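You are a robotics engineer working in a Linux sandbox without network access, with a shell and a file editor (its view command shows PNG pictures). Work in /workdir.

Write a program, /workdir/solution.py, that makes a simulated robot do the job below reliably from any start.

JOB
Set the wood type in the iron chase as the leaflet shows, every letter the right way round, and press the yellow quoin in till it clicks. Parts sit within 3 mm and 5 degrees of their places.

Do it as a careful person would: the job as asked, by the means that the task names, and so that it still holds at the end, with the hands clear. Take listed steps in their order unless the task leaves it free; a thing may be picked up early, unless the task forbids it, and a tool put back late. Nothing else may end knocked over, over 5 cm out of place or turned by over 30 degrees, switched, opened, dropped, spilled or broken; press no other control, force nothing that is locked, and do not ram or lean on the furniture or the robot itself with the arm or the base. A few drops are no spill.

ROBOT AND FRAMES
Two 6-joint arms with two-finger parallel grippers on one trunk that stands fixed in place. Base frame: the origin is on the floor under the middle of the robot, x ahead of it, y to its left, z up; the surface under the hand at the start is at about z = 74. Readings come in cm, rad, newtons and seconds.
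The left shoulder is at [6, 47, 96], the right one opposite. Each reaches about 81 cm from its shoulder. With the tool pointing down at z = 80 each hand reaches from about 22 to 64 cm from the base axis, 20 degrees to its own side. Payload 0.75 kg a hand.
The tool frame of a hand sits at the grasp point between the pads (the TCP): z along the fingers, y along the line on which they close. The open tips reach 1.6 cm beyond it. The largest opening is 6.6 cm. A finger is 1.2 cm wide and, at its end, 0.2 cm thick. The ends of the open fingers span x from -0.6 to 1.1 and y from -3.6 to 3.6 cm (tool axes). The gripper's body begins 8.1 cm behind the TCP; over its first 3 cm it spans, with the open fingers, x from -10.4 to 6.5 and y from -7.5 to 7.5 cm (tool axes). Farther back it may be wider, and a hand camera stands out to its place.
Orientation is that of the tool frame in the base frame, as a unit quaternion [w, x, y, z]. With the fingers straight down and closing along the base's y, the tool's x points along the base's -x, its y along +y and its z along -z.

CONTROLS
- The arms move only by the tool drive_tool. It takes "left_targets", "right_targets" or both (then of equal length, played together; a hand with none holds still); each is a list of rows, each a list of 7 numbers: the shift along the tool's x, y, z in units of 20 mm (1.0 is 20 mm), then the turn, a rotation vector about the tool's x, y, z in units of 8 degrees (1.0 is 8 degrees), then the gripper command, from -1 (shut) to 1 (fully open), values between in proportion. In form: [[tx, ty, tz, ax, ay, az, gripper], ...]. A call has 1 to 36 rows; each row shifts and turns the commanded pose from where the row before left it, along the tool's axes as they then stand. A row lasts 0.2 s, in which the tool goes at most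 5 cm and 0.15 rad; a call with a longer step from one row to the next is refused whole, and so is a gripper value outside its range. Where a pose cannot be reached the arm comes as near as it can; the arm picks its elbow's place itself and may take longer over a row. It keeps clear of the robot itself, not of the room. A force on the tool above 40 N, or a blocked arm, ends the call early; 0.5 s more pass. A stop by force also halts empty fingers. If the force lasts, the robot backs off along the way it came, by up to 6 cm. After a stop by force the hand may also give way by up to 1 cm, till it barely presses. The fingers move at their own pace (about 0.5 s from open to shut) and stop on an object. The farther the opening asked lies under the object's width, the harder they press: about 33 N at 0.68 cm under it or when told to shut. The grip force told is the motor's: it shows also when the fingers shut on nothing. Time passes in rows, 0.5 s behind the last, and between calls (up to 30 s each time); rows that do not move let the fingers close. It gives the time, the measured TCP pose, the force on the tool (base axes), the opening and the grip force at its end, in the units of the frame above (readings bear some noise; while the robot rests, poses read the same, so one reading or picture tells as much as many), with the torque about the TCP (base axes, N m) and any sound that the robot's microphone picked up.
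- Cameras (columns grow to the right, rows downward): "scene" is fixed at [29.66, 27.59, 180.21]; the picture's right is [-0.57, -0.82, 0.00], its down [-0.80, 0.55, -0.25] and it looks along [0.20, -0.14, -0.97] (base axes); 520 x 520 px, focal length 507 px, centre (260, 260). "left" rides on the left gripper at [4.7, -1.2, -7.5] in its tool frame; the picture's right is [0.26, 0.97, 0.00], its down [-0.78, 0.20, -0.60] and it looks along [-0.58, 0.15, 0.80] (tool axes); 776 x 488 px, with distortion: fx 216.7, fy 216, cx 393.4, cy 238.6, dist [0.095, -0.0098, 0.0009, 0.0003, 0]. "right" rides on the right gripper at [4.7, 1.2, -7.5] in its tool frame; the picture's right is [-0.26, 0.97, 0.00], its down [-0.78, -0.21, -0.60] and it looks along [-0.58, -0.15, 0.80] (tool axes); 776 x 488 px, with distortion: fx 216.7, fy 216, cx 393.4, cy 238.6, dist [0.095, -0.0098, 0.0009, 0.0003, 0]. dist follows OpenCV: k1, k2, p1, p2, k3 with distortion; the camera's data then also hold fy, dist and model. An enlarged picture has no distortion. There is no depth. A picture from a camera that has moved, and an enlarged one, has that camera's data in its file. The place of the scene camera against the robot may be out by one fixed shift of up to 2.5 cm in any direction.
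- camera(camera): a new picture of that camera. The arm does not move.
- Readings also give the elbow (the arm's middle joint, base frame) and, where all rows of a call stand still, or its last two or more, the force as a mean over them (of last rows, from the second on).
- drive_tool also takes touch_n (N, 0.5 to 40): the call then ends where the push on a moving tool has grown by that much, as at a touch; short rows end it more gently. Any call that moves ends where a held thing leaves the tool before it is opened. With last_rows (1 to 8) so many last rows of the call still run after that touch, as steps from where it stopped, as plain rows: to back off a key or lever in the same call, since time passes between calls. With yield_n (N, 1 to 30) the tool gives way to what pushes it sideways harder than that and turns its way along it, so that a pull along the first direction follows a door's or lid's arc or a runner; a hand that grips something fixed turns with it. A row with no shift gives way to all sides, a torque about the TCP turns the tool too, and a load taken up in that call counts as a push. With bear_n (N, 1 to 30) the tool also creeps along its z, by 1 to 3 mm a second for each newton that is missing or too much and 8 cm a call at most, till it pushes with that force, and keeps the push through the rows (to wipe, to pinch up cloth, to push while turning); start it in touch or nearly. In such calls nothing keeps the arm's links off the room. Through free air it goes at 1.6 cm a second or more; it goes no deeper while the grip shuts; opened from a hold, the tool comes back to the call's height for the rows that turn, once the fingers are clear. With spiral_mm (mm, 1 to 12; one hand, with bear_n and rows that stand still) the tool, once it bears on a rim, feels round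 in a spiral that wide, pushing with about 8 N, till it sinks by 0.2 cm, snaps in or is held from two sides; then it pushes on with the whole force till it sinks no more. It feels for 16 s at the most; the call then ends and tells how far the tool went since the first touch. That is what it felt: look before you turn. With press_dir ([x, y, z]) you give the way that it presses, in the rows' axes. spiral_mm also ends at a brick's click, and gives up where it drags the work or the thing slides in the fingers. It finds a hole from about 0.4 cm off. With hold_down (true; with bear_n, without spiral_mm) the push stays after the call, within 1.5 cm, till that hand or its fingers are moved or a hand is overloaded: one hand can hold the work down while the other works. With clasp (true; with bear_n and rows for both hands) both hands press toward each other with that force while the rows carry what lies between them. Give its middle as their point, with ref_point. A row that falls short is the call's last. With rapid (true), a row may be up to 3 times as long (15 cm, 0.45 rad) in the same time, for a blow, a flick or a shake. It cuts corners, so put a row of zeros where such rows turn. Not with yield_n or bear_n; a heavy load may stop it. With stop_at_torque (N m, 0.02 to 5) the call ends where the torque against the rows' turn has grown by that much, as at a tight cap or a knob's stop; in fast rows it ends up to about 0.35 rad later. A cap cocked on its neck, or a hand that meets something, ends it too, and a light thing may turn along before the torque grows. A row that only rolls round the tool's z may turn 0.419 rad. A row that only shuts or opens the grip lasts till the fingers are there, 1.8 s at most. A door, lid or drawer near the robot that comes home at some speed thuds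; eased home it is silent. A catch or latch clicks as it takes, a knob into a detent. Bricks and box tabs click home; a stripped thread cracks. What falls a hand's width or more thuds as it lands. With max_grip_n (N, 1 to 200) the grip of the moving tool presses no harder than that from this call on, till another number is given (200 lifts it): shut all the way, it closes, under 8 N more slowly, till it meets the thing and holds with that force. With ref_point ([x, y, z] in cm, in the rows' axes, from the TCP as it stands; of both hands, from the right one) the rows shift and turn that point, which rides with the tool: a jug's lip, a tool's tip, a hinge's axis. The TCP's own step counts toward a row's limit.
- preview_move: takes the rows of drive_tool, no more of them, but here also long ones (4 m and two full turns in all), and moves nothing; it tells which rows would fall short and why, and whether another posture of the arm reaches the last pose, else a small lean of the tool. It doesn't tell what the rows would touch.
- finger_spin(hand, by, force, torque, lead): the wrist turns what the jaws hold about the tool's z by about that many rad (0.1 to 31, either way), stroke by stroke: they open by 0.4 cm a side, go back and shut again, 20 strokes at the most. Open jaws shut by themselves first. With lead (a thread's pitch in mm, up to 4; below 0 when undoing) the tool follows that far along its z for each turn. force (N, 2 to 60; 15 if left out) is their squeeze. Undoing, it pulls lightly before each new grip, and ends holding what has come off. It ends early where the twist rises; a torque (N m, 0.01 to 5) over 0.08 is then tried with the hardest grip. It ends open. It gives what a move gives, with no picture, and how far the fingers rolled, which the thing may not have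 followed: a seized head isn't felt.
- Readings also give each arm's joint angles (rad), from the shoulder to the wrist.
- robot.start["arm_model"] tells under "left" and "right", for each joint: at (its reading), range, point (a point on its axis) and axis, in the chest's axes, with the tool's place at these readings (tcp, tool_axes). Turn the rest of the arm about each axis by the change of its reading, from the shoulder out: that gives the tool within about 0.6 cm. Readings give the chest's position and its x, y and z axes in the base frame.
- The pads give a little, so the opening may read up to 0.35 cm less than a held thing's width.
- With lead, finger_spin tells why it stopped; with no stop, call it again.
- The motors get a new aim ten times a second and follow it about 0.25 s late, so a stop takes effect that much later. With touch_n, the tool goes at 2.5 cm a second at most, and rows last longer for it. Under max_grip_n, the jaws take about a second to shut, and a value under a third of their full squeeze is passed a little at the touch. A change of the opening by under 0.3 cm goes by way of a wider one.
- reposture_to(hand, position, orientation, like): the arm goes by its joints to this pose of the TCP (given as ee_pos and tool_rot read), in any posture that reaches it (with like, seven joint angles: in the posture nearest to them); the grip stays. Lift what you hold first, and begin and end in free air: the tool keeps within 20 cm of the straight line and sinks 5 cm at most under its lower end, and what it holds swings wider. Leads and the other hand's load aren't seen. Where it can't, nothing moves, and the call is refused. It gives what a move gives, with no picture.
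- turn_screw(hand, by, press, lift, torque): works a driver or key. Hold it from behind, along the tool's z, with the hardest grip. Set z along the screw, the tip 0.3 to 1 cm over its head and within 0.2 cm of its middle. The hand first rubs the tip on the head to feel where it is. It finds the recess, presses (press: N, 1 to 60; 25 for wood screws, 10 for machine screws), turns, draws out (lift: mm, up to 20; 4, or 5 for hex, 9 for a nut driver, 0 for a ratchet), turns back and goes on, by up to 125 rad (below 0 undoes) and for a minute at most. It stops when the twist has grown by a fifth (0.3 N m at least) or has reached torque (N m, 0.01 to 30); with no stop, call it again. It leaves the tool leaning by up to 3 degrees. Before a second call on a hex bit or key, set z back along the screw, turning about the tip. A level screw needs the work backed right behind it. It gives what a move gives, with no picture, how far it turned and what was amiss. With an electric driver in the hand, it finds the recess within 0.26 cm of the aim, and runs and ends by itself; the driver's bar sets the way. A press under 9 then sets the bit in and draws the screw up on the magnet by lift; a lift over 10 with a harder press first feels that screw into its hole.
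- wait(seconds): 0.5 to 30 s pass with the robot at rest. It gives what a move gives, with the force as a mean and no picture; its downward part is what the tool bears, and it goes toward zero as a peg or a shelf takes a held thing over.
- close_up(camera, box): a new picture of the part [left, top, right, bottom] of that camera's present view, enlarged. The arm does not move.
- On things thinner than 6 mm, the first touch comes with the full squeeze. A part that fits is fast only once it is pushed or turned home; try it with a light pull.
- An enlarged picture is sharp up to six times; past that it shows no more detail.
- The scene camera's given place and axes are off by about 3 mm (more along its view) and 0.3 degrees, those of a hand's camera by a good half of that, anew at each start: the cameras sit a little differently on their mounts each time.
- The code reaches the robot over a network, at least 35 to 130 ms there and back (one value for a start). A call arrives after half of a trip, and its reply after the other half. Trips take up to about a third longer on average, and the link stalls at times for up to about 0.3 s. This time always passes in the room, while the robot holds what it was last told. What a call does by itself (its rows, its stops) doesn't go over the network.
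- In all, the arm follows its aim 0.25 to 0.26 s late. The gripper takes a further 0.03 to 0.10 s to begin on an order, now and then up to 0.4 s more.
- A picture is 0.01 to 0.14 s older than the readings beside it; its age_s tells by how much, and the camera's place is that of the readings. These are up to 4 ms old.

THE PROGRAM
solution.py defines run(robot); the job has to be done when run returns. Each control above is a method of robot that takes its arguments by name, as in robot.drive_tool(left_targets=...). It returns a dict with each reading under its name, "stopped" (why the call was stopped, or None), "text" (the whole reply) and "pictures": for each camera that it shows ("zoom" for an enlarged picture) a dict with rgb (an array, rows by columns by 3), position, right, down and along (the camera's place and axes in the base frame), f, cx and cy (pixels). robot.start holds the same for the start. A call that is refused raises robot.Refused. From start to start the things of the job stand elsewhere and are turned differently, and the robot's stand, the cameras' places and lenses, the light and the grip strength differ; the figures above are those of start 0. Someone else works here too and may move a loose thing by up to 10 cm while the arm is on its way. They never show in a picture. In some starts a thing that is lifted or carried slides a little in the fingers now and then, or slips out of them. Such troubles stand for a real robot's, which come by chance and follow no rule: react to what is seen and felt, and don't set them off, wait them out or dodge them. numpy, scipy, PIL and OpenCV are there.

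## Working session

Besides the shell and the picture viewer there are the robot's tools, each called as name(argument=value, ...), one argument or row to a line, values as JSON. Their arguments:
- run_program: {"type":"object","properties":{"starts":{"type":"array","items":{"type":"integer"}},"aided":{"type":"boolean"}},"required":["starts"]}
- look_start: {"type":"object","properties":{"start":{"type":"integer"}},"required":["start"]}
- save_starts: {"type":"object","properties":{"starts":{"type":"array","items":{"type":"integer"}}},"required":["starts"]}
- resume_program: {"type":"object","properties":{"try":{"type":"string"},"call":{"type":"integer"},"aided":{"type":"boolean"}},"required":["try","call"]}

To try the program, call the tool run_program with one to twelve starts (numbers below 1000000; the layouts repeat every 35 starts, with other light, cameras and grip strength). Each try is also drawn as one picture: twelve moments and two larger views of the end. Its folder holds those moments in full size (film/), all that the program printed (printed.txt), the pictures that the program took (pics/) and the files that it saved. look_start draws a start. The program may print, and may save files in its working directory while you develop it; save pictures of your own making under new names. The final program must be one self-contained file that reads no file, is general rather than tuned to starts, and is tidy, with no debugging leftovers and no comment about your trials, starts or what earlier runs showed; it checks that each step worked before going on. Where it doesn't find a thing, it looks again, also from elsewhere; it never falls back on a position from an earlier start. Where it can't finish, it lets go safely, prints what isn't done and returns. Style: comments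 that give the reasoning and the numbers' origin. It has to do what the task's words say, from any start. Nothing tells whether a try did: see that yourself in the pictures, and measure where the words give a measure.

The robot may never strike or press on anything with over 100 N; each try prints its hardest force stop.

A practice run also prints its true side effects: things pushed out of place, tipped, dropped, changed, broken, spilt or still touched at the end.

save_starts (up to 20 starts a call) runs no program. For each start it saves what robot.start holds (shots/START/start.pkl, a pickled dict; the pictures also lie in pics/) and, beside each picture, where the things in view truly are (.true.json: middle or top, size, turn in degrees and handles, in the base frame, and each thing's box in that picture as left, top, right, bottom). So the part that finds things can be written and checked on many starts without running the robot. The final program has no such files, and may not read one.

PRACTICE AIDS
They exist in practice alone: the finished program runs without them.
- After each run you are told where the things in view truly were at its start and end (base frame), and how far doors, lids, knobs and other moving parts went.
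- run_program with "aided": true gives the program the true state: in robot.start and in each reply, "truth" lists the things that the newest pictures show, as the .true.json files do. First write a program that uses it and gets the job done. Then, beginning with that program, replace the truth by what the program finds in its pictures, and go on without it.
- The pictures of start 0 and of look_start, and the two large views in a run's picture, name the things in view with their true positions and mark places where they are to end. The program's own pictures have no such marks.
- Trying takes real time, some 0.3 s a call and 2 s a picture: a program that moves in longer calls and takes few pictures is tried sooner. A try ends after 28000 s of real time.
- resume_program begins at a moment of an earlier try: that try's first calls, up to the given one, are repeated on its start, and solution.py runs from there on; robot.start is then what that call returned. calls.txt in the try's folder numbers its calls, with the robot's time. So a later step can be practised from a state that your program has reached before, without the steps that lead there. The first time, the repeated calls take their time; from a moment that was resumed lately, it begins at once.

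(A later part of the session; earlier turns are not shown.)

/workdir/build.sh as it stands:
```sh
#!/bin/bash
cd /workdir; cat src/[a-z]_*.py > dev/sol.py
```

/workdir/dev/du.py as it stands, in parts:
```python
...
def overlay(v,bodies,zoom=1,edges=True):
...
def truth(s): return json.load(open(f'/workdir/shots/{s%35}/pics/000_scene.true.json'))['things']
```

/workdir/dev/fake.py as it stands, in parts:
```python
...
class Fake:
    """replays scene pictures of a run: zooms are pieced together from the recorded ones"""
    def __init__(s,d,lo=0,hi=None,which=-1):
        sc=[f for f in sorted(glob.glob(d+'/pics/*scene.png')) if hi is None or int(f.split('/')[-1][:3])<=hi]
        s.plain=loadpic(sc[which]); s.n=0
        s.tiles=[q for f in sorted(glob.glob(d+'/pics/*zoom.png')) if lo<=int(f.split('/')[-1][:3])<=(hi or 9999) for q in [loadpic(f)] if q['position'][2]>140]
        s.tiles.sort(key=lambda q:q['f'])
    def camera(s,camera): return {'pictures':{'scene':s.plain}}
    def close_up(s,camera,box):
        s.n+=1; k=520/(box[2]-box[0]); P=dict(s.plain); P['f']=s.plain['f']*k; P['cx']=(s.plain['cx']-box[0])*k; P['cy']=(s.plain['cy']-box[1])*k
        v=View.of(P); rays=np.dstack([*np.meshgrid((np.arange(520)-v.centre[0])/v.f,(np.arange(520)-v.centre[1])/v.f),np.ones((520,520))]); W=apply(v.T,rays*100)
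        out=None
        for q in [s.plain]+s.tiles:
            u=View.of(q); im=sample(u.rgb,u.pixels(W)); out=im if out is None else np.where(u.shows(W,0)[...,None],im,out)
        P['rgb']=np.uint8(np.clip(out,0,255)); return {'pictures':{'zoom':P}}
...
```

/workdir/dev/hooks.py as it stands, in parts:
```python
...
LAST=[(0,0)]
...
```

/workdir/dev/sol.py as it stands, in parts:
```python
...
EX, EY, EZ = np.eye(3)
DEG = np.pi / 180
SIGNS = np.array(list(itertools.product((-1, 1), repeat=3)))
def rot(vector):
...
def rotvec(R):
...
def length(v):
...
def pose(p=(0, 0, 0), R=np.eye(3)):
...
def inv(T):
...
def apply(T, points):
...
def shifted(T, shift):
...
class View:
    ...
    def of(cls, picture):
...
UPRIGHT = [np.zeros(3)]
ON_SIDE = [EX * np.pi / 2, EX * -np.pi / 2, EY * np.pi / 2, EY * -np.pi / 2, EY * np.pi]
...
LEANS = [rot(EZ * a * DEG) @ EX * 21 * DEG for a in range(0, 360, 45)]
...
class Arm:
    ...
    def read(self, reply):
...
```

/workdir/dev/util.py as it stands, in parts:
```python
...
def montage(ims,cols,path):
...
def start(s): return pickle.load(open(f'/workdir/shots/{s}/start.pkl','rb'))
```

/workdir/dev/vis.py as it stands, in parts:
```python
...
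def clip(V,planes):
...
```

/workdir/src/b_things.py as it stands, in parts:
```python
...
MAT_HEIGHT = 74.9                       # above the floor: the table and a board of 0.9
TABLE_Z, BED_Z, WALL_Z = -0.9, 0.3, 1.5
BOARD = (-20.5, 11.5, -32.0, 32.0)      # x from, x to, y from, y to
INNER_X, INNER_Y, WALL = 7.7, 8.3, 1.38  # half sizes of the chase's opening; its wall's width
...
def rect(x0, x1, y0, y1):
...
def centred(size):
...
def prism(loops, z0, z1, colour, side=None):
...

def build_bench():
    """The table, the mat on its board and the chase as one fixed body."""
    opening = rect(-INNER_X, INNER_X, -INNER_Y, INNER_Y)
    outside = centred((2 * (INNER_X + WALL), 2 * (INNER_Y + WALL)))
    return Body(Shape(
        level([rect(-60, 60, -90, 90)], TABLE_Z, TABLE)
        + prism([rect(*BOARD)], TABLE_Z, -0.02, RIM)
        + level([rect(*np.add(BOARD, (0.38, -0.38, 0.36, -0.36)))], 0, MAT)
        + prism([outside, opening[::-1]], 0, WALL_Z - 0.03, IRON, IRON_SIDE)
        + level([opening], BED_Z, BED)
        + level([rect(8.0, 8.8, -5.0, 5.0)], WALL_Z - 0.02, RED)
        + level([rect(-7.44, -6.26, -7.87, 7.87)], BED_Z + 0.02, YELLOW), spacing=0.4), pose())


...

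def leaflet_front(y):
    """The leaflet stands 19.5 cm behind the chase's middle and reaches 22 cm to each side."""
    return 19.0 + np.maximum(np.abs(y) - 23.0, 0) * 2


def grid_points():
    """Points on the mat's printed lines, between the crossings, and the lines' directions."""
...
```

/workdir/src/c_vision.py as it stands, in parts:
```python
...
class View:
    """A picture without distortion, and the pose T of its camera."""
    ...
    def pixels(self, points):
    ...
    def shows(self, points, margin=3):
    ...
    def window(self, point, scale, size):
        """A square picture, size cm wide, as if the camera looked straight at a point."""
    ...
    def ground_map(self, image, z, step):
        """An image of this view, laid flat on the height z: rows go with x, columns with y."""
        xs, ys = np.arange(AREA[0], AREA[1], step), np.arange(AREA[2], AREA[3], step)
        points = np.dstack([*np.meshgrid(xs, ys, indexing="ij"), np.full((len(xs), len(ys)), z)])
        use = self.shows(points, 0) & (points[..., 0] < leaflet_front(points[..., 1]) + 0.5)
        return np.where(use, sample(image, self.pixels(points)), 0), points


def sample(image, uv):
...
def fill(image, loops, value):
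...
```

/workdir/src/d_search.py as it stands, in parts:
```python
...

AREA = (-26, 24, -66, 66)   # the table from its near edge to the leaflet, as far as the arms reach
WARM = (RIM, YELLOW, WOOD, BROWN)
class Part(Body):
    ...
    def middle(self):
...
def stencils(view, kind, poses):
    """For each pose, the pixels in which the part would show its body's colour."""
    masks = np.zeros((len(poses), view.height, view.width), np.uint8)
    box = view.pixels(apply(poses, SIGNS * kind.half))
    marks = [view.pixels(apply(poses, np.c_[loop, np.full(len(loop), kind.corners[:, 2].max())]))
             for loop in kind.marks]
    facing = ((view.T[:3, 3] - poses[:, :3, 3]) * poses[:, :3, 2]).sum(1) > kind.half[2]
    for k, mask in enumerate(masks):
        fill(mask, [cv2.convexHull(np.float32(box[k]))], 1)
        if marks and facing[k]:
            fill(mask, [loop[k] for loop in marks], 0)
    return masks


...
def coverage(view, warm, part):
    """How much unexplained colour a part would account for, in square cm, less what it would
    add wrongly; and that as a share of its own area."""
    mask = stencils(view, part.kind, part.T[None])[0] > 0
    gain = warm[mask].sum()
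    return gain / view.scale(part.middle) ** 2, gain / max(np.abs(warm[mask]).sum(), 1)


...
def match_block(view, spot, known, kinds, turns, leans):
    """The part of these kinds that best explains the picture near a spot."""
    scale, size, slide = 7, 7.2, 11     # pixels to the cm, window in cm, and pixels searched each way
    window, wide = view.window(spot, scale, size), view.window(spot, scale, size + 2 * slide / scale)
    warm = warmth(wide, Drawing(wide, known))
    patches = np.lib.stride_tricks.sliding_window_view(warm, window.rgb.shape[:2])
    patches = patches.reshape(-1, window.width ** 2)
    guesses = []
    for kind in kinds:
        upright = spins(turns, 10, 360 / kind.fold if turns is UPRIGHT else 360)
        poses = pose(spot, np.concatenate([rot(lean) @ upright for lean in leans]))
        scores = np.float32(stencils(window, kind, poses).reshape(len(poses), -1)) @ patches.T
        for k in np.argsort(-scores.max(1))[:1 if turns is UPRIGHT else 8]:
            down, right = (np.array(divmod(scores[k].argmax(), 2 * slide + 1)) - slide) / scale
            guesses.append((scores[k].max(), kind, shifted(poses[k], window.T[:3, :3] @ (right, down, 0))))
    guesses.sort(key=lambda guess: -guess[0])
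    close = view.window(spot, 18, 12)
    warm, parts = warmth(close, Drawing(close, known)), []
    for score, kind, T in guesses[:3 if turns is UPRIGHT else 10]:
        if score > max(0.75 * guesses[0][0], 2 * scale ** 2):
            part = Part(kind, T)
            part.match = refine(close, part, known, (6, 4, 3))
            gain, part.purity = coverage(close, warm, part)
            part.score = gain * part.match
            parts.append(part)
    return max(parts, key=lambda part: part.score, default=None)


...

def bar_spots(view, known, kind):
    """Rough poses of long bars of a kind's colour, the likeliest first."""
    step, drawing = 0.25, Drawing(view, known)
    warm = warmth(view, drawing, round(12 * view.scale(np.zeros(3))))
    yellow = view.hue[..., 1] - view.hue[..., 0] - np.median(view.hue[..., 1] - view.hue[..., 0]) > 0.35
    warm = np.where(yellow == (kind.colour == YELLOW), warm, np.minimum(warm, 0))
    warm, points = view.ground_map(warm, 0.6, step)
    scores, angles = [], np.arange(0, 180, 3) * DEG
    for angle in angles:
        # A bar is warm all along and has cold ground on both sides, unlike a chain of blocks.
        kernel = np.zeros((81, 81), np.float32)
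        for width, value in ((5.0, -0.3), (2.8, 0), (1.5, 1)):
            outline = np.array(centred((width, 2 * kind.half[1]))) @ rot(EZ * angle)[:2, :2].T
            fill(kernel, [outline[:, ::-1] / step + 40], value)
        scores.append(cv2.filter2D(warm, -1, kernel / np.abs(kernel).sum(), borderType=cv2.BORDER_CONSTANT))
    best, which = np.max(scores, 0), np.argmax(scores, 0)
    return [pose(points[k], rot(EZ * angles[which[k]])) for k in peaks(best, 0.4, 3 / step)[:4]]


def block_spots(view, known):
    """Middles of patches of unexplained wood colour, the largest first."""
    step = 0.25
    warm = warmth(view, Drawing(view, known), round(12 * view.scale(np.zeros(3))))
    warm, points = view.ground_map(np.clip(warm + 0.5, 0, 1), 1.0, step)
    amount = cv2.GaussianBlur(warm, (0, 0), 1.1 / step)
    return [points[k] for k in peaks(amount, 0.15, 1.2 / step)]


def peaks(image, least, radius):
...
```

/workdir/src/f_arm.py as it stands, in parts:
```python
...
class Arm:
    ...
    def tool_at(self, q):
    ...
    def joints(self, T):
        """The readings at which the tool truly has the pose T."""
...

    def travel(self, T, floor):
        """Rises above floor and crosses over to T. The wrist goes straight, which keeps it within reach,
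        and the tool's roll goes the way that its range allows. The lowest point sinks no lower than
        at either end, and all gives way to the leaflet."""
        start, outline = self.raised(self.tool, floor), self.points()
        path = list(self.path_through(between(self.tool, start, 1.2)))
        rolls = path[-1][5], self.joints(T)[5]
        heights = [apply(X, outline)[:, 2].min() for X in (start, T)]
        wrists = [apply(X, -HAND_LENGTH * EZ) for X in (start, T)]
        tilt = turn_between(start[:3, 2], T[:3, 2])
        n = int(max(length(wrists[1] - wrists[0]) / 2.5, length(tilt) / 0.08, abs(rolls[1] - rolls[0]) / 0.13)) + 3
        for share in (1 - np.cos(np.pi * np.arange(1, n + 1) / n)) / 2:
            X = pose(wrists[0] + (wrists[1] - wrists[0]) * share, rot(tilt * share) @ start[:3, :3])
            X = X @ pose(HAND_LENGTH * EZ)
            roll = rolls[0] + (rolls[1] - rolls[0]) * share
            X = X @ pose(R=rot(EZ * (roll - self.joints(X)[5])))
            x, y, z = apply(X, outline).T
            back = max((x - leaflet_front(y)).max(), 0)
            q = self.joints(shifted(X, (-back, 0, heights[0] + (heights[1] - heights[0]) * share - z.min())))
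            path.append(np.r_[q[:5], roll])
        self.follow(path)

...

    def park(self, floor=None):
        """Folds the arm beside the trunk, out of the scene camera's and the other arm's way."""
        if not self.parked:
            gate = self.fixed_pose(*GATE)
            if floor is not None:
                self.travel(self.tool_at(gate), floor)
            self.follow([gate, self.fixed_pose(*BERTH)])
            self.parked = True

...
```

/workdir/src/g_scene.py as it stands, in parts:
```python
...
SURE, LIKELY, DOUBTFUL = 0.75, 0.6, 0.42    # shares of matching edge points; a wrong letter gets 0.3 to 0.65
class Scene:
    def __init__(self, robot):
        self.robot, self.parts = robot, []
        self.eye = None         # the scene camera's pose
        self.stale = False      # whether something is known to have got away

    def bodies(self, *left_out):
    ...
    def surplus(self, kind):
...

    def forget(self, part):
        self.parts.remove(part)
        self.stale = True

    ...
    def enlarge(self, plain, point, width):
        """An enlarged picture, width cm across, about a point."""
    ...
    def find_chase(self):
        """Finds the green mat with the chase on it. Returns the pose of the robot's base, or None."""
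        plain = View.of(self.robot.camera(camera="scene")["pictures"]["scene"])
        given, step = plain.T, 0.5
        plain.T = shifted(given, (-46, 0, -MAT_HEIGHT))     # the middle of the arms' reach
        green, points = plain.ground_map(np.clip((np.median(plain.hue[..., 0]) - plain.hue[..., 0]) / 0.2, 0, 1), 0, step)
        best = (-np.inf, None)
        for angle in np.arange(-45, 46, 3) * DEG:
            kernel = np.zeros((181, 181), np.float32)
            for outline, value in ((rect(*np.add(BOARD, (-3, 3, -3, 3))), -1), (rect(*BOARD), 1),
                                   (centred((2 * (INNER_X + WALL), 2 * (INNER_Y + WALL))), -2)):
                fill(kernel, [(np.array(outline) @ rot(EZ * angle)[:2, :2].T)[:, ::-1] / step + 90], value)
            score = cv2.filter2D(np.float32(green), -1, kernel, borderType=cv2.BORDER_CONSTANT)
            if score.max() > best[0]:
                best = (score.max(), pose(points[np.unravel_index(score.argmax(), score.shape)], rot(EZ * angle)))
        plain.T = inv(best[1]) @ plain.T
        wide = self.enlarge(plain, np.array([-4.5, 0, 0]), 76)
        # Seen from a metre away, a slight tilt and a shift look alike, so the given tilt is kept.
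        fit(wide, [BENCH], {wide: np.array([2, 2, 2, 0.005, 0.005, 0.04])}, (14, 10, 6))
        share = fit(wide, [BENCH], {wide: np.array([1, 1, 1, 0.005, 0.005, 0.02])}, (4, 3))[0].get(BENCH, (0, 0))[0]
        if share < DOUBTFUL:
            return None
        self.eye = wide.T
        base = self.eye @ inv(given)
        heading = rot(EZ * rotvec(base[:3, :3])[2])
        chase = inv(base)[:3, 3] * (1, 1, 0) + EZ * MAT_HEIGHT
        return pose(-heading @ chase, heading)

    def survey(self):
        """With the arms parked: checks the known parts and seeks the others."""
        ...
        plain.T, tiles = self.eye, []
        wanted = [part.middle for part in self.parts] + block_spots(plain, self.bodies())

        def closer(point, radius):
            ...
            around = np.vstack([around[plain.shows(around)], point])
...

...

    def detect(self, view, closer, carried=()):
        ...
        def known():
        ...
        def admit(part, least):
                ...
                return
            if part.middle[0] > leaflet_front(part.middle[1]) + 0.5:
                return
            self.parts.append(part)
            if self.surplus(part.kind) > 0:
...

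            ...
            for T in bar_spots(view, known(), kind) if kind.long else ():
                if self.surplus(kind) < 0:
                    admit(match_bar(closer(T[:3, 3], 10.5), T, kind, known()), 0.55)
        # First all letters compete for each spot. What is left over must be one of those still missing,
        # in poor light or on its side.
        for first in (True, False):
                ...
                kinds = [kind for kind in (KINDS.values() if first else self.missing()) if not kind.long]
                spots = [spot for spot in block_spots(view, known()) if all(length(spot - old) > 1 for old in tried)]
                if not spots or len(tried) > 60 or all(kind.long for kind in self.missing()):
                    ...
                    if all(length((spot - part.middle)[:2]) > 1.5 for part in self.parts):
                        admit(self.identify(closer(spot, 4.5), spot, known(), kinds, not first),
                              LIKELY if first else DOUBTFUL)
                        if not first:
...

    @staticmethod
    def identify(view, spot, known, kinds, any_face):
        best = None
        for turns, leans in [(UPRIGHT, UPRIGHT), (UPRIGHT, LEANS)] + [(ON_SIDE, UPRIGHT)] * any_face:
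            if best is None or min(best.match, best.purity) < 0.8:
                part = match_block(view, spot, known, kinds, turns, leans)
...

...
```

View /workdir/pics/a.png

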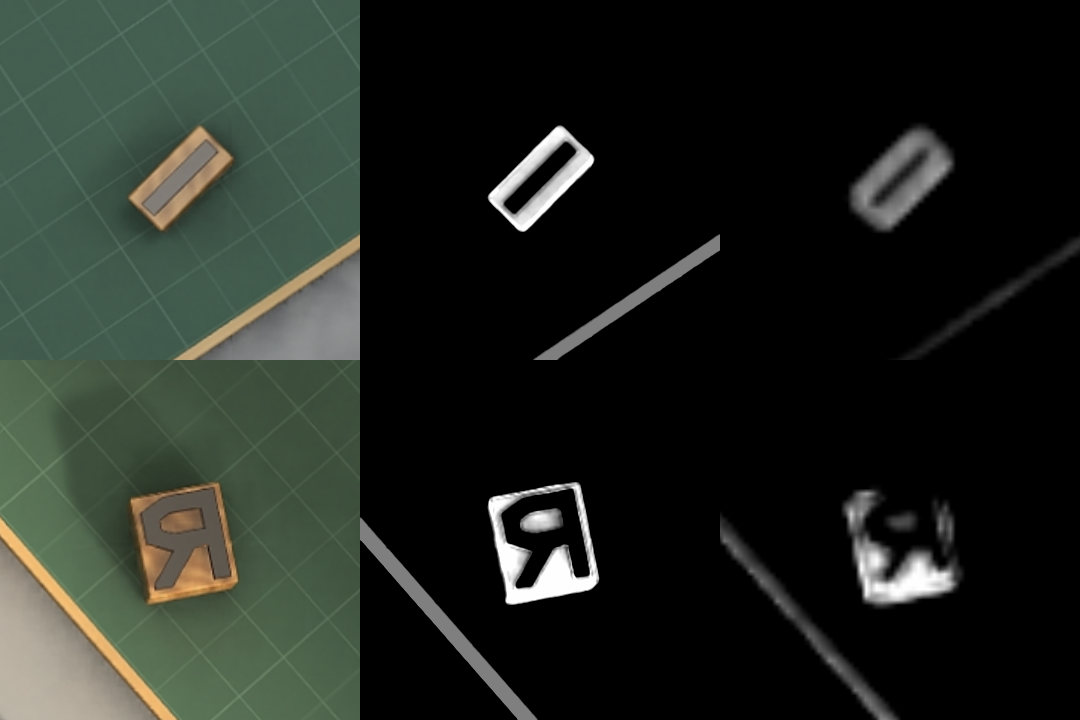

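```bash
cd /workdir; python3 - <<'E'
def sub(f,a,b):
    s=open(f).read(); assert s.count(a)==1,(f,a,s.count(a)); open(f,'w').write(s.replace(a,b))
sub('src/d_search.py','''    masks = np.zeros((len(poses), view.height, view.width), np.uint8)
    box = view.pixels(apply(poses, SIGNS * kind.half))
    marks = [view.pixels(apply(poses, np.c_[loop, np.full(len(loop), kind.corners[:, 2].max())]))
             for loop in kind.marks]
    facing = ((view.T[:3, 3] - poses[:, :3, 3]) * poses[:, :3, 2]).sum(1) > kind.half[2]
    for k, mask in enumerate(masks):
        fill(mask, [cv2.convexHull(np.float32(box[k]))], 1)
        if marks and facing[k]:
            fill(mask, [loop[k] for loop in marks], 0)
    return masks
''','''    # The rim round a letter is only 2 mm wide, so it is drawn three times as large and then reduced.
    box = 3 * view.pixels(apply(poses, SIGNS * kind.half)) + 1
    marks = [3 * view.pixels(apply(poses, np.c_[loop, np.full(len(loop), kind.corners[:, 2].max())])) + 1
             for loop in kind.marks]
    facing = ((view.T[:3, 3] - poses[:, :3, 3]) * poses[:, :3, 2]).sum(1) > kind.half[2]
    masks = []
    for k in range(len(poses)):
        mask = np.zeros((3 * view.height, 3 * view.width), np.float32)
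        fill(mask, [cv2.convexHull(np.float32(box[k]))], 1)
        if marks and facing[k]:
            fill(mask, [loop[k] for loop in marks], 0)
        masks.append(cv2.resize(mask, (view.width, view.height), interpolation=cv2.INTER_AREA))
    return np.array(masks)
''')
sub('src/d_search.py','For each pose, the pixels in which the part would show its body\'s colour.','For each pose, how much of each pixel would show the colour of the part\'s body.')
sub('src/d_search.py','part.T[None])[0] > 0\n','part.T[None])[0] > 0.5\n')
sub('src/d_search.py','np.float32(stencils(window, kind, poses).reshape(len(poses), -1))','stencils(window, kind, poses).reshape(len(poses), -1)')
sub('src/d_search.py','max(0.75 * guesses[0][0], 2 * scale ** 2)','max(0.7 * guesses[0][0], 0.7 * scale ** 2)')
E
./build.sh; export OMP_NUM_THREADS=1; (python3 dev/fake.py runs/012_start{0,4,7} runs/008_start{5,15} > /tmp/o1 & python3 dev/fake.py runs/008_start{20,24,26,29} >/tmp/o2; wait); cat /tmp/o1 /tmp/o2 | grep survey| sed -E 's/\([^)]*(t[0-9.]+~?)\)/\1/g; s/t0\.0//g'
```

```text
  20 survey 19 missing [] st:95/90 st:99/95 qu:91/99 A:85/89 Nt15.1~:85/93 Y:85/94 *:96/95 R:83/87 M:78/95 E:90/86 R:89/94 *:93/92 R:78/89 H:80/90 T:95/90 G:91/80 B:87/87 D:95/90 I:97/89
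  39 survey 19 missing [] st:93/92 st:99/94 qu:89/94 Y:82/93 A:92/94 M:85/95 T:83/94 R:89/91 D:88/94 R:83/95 *:96/97 E:92/89 H:82/93 B:84/87 G:81/93 *t21.5~:99/91 N:92/86 R:92/80 It90.0:91/95
  52 survey 19 missing [] st:97/87 st:99/82 qu:84/94 M:91/91 A:94/89 *:92/90 H:95/95 N:88/85 Rt19.9~:89/96 G:95/94 D:85/86 Et18.1~:87/89 B:91/87 *:88/88 T:94/87 Y:83/92 R:88/85 R:84/85 I:83/84
  70 survey 19 missing [] st:99/94 st:88/90 qu:95/92 M:81/94 Y:80/93 H:85/85 *:91/98 A:87/95 R:93/89 T:94/96 R:83/96 E:91/90 Nt24.0~:87/91 *:95/94 R:84/90 D:80/96 I:98/99 G:79/97 B:92/73
  88 survey 19 missing [] stt5.0~:92/85 st:100/95 qu:88/99 Yt15.0~:85/97 At15.2~:82/93 *:84/95 M:80/86 N:75/93 Gt12.8~:88/97 R:84/88 Rt17.9~:81/94 E:77/89 T:82/91 H:77/92 *:94/94 B:85/98 R:73/88 I:86/97 D:98/93
  16 survey 19 missing [] st:99/92 st:96/87 qu:92/99 M:87/94 A:80/89 Y:88/92 *:88/90 H:82/88 N:90/91 *t19.0~:94/89 R:81/89 R:82/85 R:89/94 Gt19.6~:93/97 E:79/90 It37.5~:70/94 T:93/87 B:94/81 D:95/80
  35 survey 18 missing ['*'] st:100/94 st:100/88 qu:96/99 M:85/95 A:81/94 Y:84/93 R:77/93 H:94/93 Nt21.4~:69/93 D:93/92 Et23.8~:90/94 R:79/88 T:86/94 G:87/90 *:91/90 R:85/94 I:79/90 B:82/70
  53 survey 19 missing [] st:100/98 st:99/92 qu:86/93 Y:94/99 N:91/97 A:91/98 B:89/98 T:86/99 M:78/93 Ht19.6~:86/97 G:89/92 R:94/97 Rt23.9~:77/99 *:91/97 *:98/90 I:100/96 Rt22.8~:90/96 E:91/95 D:88/97
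  71 survey 19 missing [] st:99/96 st:96/90 qu:94/93 Y:90/99 M:88/96 T:86/99 B:92/97 G:89/94 *:97/90 H:78/94 A:97/98 N:90/97 E:96/96 R:89/97 *:96/97 Rt21.4~:94/97 R:90/94 D:87/87 I:95/97
```

```bash
cd /workdir; python3 - <<'E'
def sub(f,a,b):
    s=open(f).read(); assert s.count(a)==1,(f,a,s.count(a)); open(f,'w').write(s.replace(a,b))
sub('src/g_scene.py','''                        admit(self.identify(closer(spot, 4.5), spot, known(), kinds, not first),
                              LIKELY if first else DOUBTFUL)''','''                        admit(self.identify(closer(spot, 4.5), spot, known(), kinds), LIKELY if first else DOUBTFUL)''')
sub('src/g_scene.py','''    def identify(view, spot, known, kinds, any_face):
        best = None
        for turns, leans in [(UPRIGHT, UPRIGHT), (UPRIGHT, LEANS)] + [(ON_SIDE, UPRIGHT)] * any_face:
            if best is None or min(best.match, best.purity) < 0.8:''','''    def identify(view, spot, known, kinds):
        best = None
        for turns, leans in ((UPRIGHT, UPRIGHT), (UPRIGHT, LEANS), (ON_SIDE, UPRIGHT)):
            if best is None or min(best.match, best.purity) < 0.8:''')
sub('src/g_scene.py','''one of those still missing,
        # in poor light or on its side.''','''one of those still missing,
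        # and may be in poor light.''')
E
./build.sh; export OMP_NUM_THREADS=1; cat > dev/v4.py <<'E'
from fake import *
R=Fake('runs/008_start24'); S=Scene(R); b=S.find_chase(); S.survey(); plain=View.of(R.plain); plain.T=S.eye
ims=[overlay(plain,S.bodies())]
for t in truth(24):
    if 'star' in t['name']:
        spot=apply(b,t['centre']); c=S.enlarge(plain,spot,28).window(spot,30,12); ims.append(overlay(c,S.bodies())); print(spot,t['tilt'])
montage(ims,3,'pics/a.png')
E
python3 dev/v4.py | grep -v survey; python3 dev/fake.py runs/008_start20 | grep survey| sed -E 's/\([^)]*(t[0-9.]+~?)\)/\1/g; s/t0\.0//g'
```

```text
   2 chase (array([48.94,  3.28, 74.9 ]), array([ 0.  ,  0.  , -0.05])) (np.float64(0.9298245614035088), 1539)
[ 19.04 -20.9    0.3 ] 0
[15.86  7.    0.3 ] 0
  19 survey 19 missing [] st:99/92 st:96/87 qu:92/99 M:87/94 A:80/89 Y:88/92 *:88/90 H:82/88 N:90/91 *t19.0~:94/89 R:81/89 R:82/85 R:89/94 Gt19.6~:93/97 E:79/90 It90.0:100/93 T:93/87 B:94/81 D:95/80
```

View /workdir/pics/a.png

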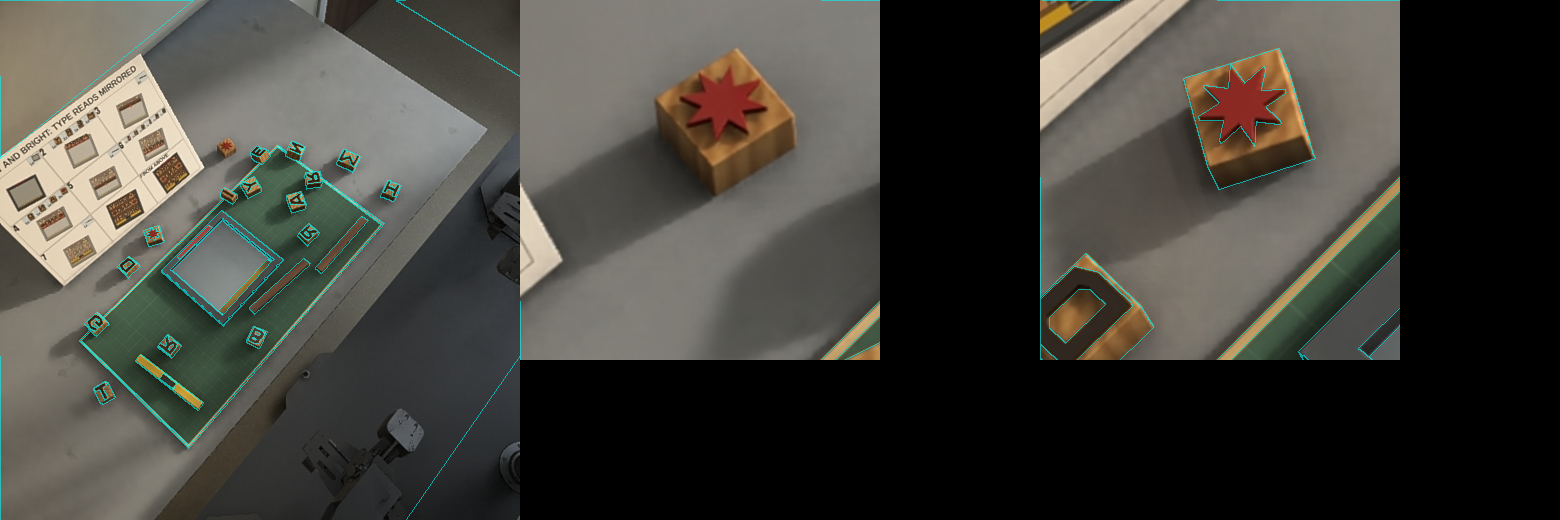

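```bash
cd /workdir; export OMP_NUM_THREADS=1; cat > dev/v5.py <<'E'
from fake import *
import hooks; hooks.LOG=open('/dev/null','w')
out={}; ims=[]
for s in range(35):
    R=Fake.__new__(Fake); R.plain=start(s)['pictures']['scene']; R.tiles=[]; R.n=0
    S=Scene(R); sol.DOUBTFUL=0.1; b=S.find_chase(); v=View.of(R.plain); v.T=S.eye
    out[s]=(b,S.eye,LAST[0][0])
    xs,ys=np.arange(34,8,-.2),np.arange(38,-38,-.2); P=np.dstack([*np.meshgrid(xs,ys,indexing='ij'),np.full((len(xs),len(ys)),-.9)])
    im=np.uint8(sample(v.rgb,v.pixels(P))); im[int((34-19.5)/.2),::3]=(255,0,0); im[::3,190]=(255,0,0); cv2.putText(im,'%d %.2f'%(s,LAST[0][0]),(2,14),0,.5,(255,255,0)); ims.append(im)
montage(ims,4,'pics/a.png'); pickle.dump(out,open('dev/bases.pkl','wb'))
print(' '.join('%d:(%.0f,%.0f,%.0f)'%(s,*inv(b)[:2,3],rotvec(b[:3,:3])[2]/DEG) for s,(b,_,_) in out.items()))
E
python3 dev/v5.py
```

```text
0:(53,9,0) 1:(49,5,0) 2:(47,4,-0) 3:(48,5,0) 4:(46,5,-0) 5:(48,13,0) 6:(42,-10,-0) 7:(44,17,-0) 8:(50,7,0) 9:(50,3,-0) 10:(46,5,0) 11:(46,-5,-0) 12:(48,12,0) 13:(42,4,-0) 14:(44,2,0) 15:(46,5,-0) 16:(41,19,0) 17:(49,6,-0) 18:(49,17,-0) 19:(47,7,-0) 20:(44,-0,-0) 21:(47,14,-0) 22:(48,4,0) 23:(47,-6,0) 24:(49,3,-0) 25:(48,14,-0) 26:(43,2,0) 27:(47,6,-0) 28:(49,15,-0) 29:(45,-10,0) 30:(49,6,-0) 31:(46,15,0) 32:(47,2,-0) 33:(41,1,0) 34:(47,16,-0)
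```

View /workdir/pics/a.png

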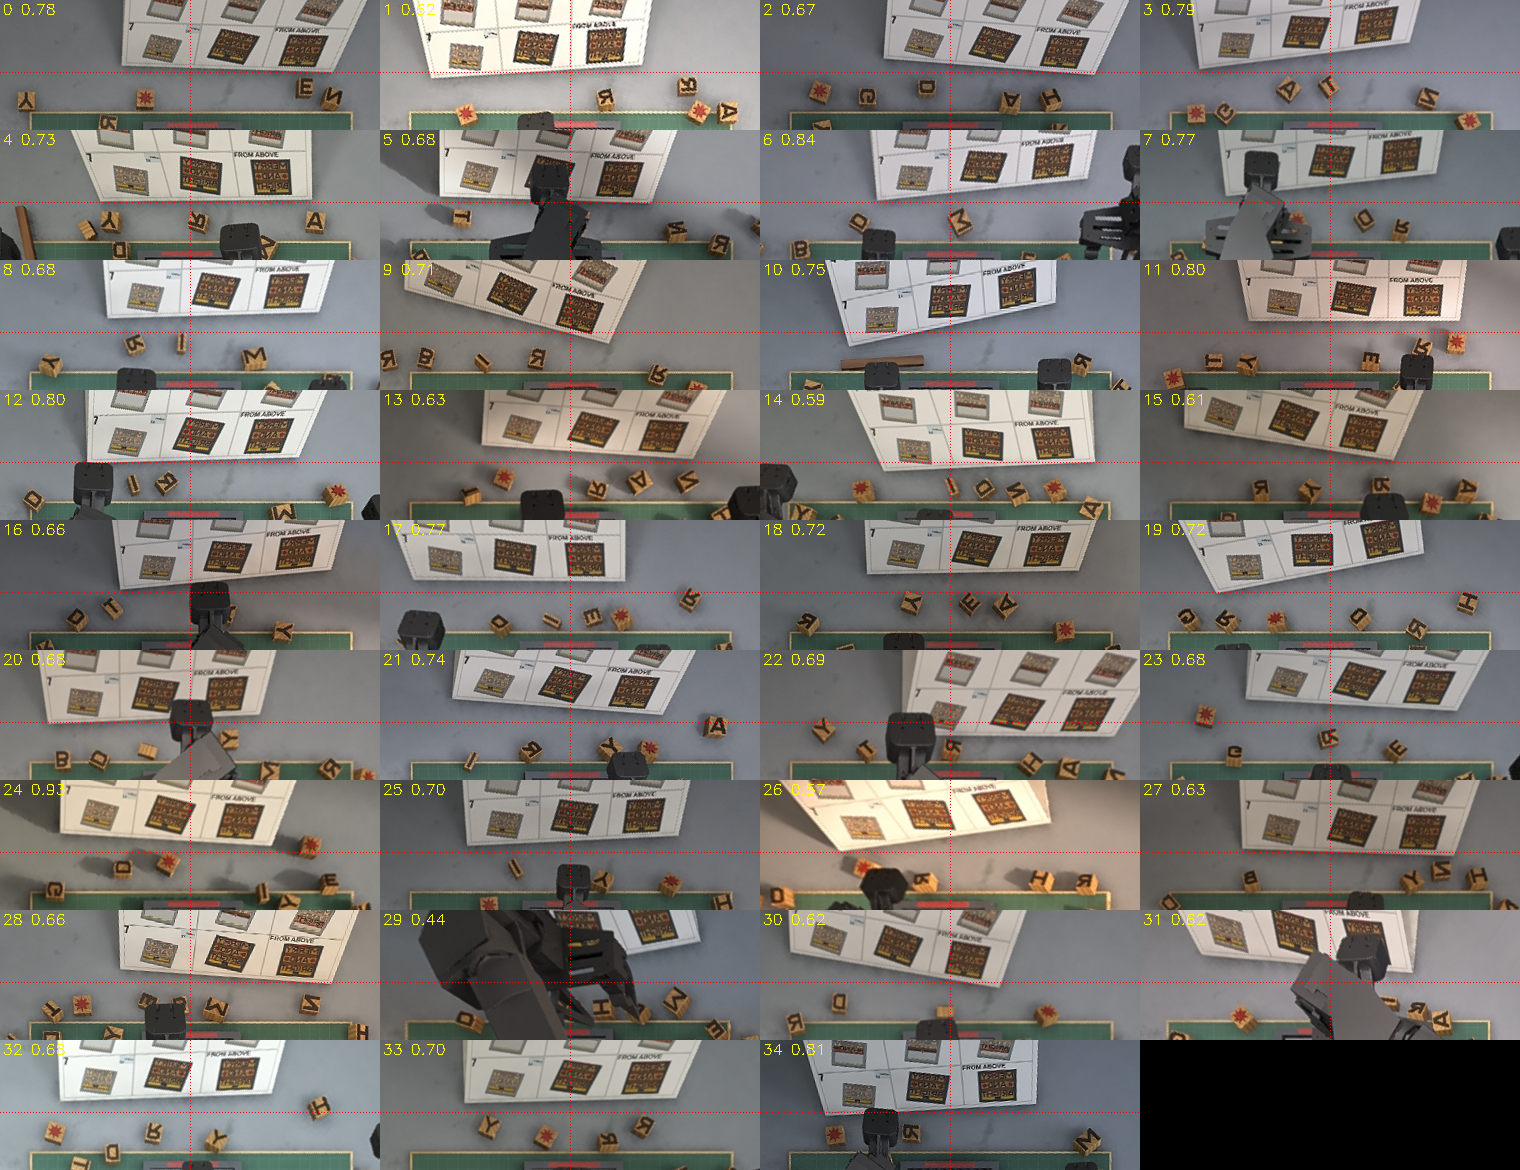

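```bash
cd /workdir; export OMP_NUM_THREADS=1; python3 - <<'E'
def sub(f,a,b):
    s=open(f).read(); assert s.count(a)==1,(f,a,s.count(a)); open(f,'w').write(s.replace(a,b))
sub('src/b_things.py','''def leaflet_front(y):
    """The leaflet stands 19.5 cm behind the chase's middle and reaches 22 cm to each side."""
    return 19.0 + np.maximum(np.abs(y) - 23.0, 0) * 2


''','''class Leaflet:
    """The leaflet stands on the table and leans back. T is the middle of its lower edge."""
    WIDTH, SLOPE = 42.0, 0.45

    def __init__(self, T):
        self.T = T

    def depth(self, points):
        """How far points lie behind its face; beside it, less the farther off they are."""
        x, y, z = np.moveaxis(apply(inv(self.T), points), -1, 0)
        return x - self.SLOPE * z - 3 * np.maximum(np.abs(y) - self.WIDTH / 2 - 1.0, 0)


''')
sub('src/c_vision.py','''        use = self.shows(points, 0) & (points[..., 0] < leaflet_front(points[..., 1]) + 0.5)
        return np.where(use, sample(image, self.pixels(points)), 0), points''','''        return np.where(self.shows(points, 0), sample(image, self.pixels(points)), 0), points''')
sub('src/d_search.py','AREA = (-26, 24, -66, 66)   # the table from its near edge to the leaflet, as far as the arms reach','AREA = (-26, 34, -66, 66)   # the table from its near edge on, as far as the arms reach')
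sub('src/d_search.py','''def bar_spots(view, known, kind):''','''def best_match(image, points, angles, patches):
    """Slides and turns a pattern of weighted rectangles over a ground map. Returns for each cell the
    best score, from -1 to 1 times the map's values, and the angle that gave it."""
    step = points[1, 0, 0] - points[0, 0, 0]
    n = int(max(length(np.array(outline)).max() for outline, _ in patches) / step) + 1
    best, which = np.full(image.shape, -np.inf), np.zeros(image.shape)
    for angle in angles:
        kernel = np.zeros((2 * n + 1, 2 * n + 1), np.float32)
        for outline, weight in patches:
            fill(kernel, [(np.array(outline) @ rot(EZ * angle)[:2, :2].T)[:, ::-1] / step + n], weight)
        score = cv2.filter2D(np.float32(image), -1, kernel / np.abs(kernel).sum(), borderType=cv2.BORDER_CONSTANT)
        best, which = np.maximum(score, best), np.where(score > best, angle, which)
    return best, which


def best_pose(image, points, angles, patches):
    best, which = best_match(image, points, angles, patches)
    cell = np.unravel_index(best.argmax(), best.shape)
    return pose(points[cell], rot(EZ * which[cell]))


def find_mat(view):
    """The rough pose of the chase: a gap in a green rectangle."""
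    green, points = view.ground_map(np.clip((np.median(view.hue[..., 0]) - view.hue[..., 0]) / 0.2, 0, 1), 0, 0.5)
    return best_pose(green, points, np.arange(-45, 46, 3) * DEG,
                     [(rect(*np.add(BOARD, (-3, 3, -3, 3))), -1), (rect(*BOARD), 1), (CHASE_OUTLINE, -2)])


def find_leaflet(view):
    """Behind the board, the leaflet's lower edge is a line along which the picture turns brighter."""
    light, points = view.ground_map(view.hue[..., 2], TABLE_Z, 0.25)
    ahead, behind = np.roll(light, 2, 0), np.roll(light, -2, 0)
    rise = np.clip((behind - ahead) / 0.05, 0, 1) * (ahead > 0) * (points[..., 0] > BOARD[1] + 2)
    return Leaflet(best_pose(rise, points, np.arange(-30, 31) * DEG, [(centred((0.5, Leaflet.WIDTH)), 1)]))


def bar_spots(view, known, kind):''')
s=open('src/d_search.py').read()
a=s.index('    scores, angles = [], np.arange(0, 180, 3)'); b=s.index('def block_spots')
s=s[:a]+'''    # A bar is warm all along and has cold ground on both sides, unlike a chain of blocks.
    patches = [(centred((width, 2 * kind.half[1])), weight) for width, weight in ((5.0, -0.3), (2.8, 0), (1.5, 1))]
    best, which = best_match(warm, points, np.arange(0, 180, 3) * DEG, patches)
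    return [pose(points[k], rot(EZ * which[k])) for k in peaks(best, 0.4, 3 / step)[:6]]


'''+s[b:]
open('src/d_search.py','w').write(s)
sub('src/b_things.py','''    outside = centred((2 * (INNER_X + WALL), 2 * (INNER_Y + WALL)))
''','')
sub('src/b_things.py','prism([outside, opening','prism([CHASE_OUTLINE, opening')
sub('src/b_things.py','''def build_bench():''','''CHASE_OUTLINE = centred((2 * (INNER_X + WALL), 2 * (INNER_Y + WALL)))


def build_bench():''')
s=open('src/g_scene.py').read()
a=s.index('        given, step = plain.T, 0.5'); b=s.index('        wide = self.enlarge(plain, np.array([-4.5')
s=s[:a]+'''        given = plain.T
        plain.T = shifted(given, (-46, 0, -MAT_HEIGHT))     # the middle of the arms' reach
        plain.T = inv(find_mat(plain)) @ plain.T
'''+s[b:]
s=s.replace('''        self.eye = wide.T
''','''        self.eye = plain.T = wide.T
        self.leaflet = find_leaflet(plain)
''').replace('''        self.eye = None         # the scene camera's pose
''','''        self.eye = None         # the scene camera's pose
        self.leaflet = None
''').replace('''            if part.middle[0] > leaflet_front(part.middle[1]) + 0.5:
                return
''','')
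s=s.replace('block_spots(plain, self.bodies())','[spot for spot in block_spots(plain, self.bodies()) if self.on_table(spot)]')
s=s.replace('''if all(length(spot - old) > 1 for old in tried)]''','''
                         if self.on_table(spot) and all(length(spot - old) > 1 for old in tried)]''').replace('known()) \n','known())\n')
s=s.replace('''                if self.surplus(kind) < 0:
                    admit''','''                if self.surplus(kind) < 0 and self.on_table(T[:3, 3]):
                    admit''')
s=s.replace('''    def forget(self, part):''','''    def on_table(self, spot):
        """The pictures on the leaflet are coloured like the parts themselves."""
        return self.leaflet.depth(spot) < -1

    def forget(self, part):''')
open('src/g_scene.py','w').write(s)
sub('src/f_arm.py','def travel(self, T, floor):','def travel(self, T, floor, leaflet):')
sub('src/f_arm.py','''            x, y, z = apply(X, outline).T
            back = max((x - leaflet_front(y)).max(), 0)
            q = self.joints(shifted(X, (-back, 0, heights[0] + (heights[1] - heights[0]) * share - z.min())))
''','''            X = shifted(X, EZ * (heights[0] + (heights[1] - heights[0]) * share - apply(X, outline)[:, 2].min()))
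            back = max(leaflet.depth(apply(X, outline)).max() + 8 * share * (1 - share), 0)
            q = self.joints(shifted(X, -back * leaflet.T[:3, 0]))
''')
sub('src/f_arm.py','''    def park(self, floor=None):''','''    def park(self, *room):''')
sub('src/f_arm.py','''            if floor is not None:
                self.travel(self.tool_at(gate), floor)''','''            if room:
                self.travel(self.tool_at(gate), *room)''')
E
./build.sh; cat > dev/v5.py <<'E'
from fake import *
import hooks; hooks.LOG=open('/dev/null','w')
out={}; ims=[]
for s in range(35):
    R=Fake.__new__(Fake); R.plain=start(s)['pictures']['scene']; R.tiles=[]; R.n=0
    S=Scene(R); sol.DOUBTFUL=0.1; b=S.find_chase(); v=View.of(R.plain); v.T=S.eye
    out[s]=(b,S.eye,S.leaflet.T)
    im=np.uint8(v.rgb).copy(); P=apply(S.leaflet.T,[(0,21,0),(0,-21,0),(.45*26,-21,26),(.45*26,21,26)])
    cv2.polylines(im,[np.int32(v.pixels(P))],True,(255,0,0),1); c=np.int32(np.clip(v.pixels(P.mean(0)),150,370))
    ims.append(cv2.resize(im[c[1]-150:c[1]+150,c[0]-150:c[0]+150],(210,210),interpolation=cv2.INTER_AREA))
montage(ims,7,'pics/a.png'); pickle.dump(out,open('dev/bases.pkl','wb'))
E
python3 dev/v5.py
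```

```text
(no output)
```

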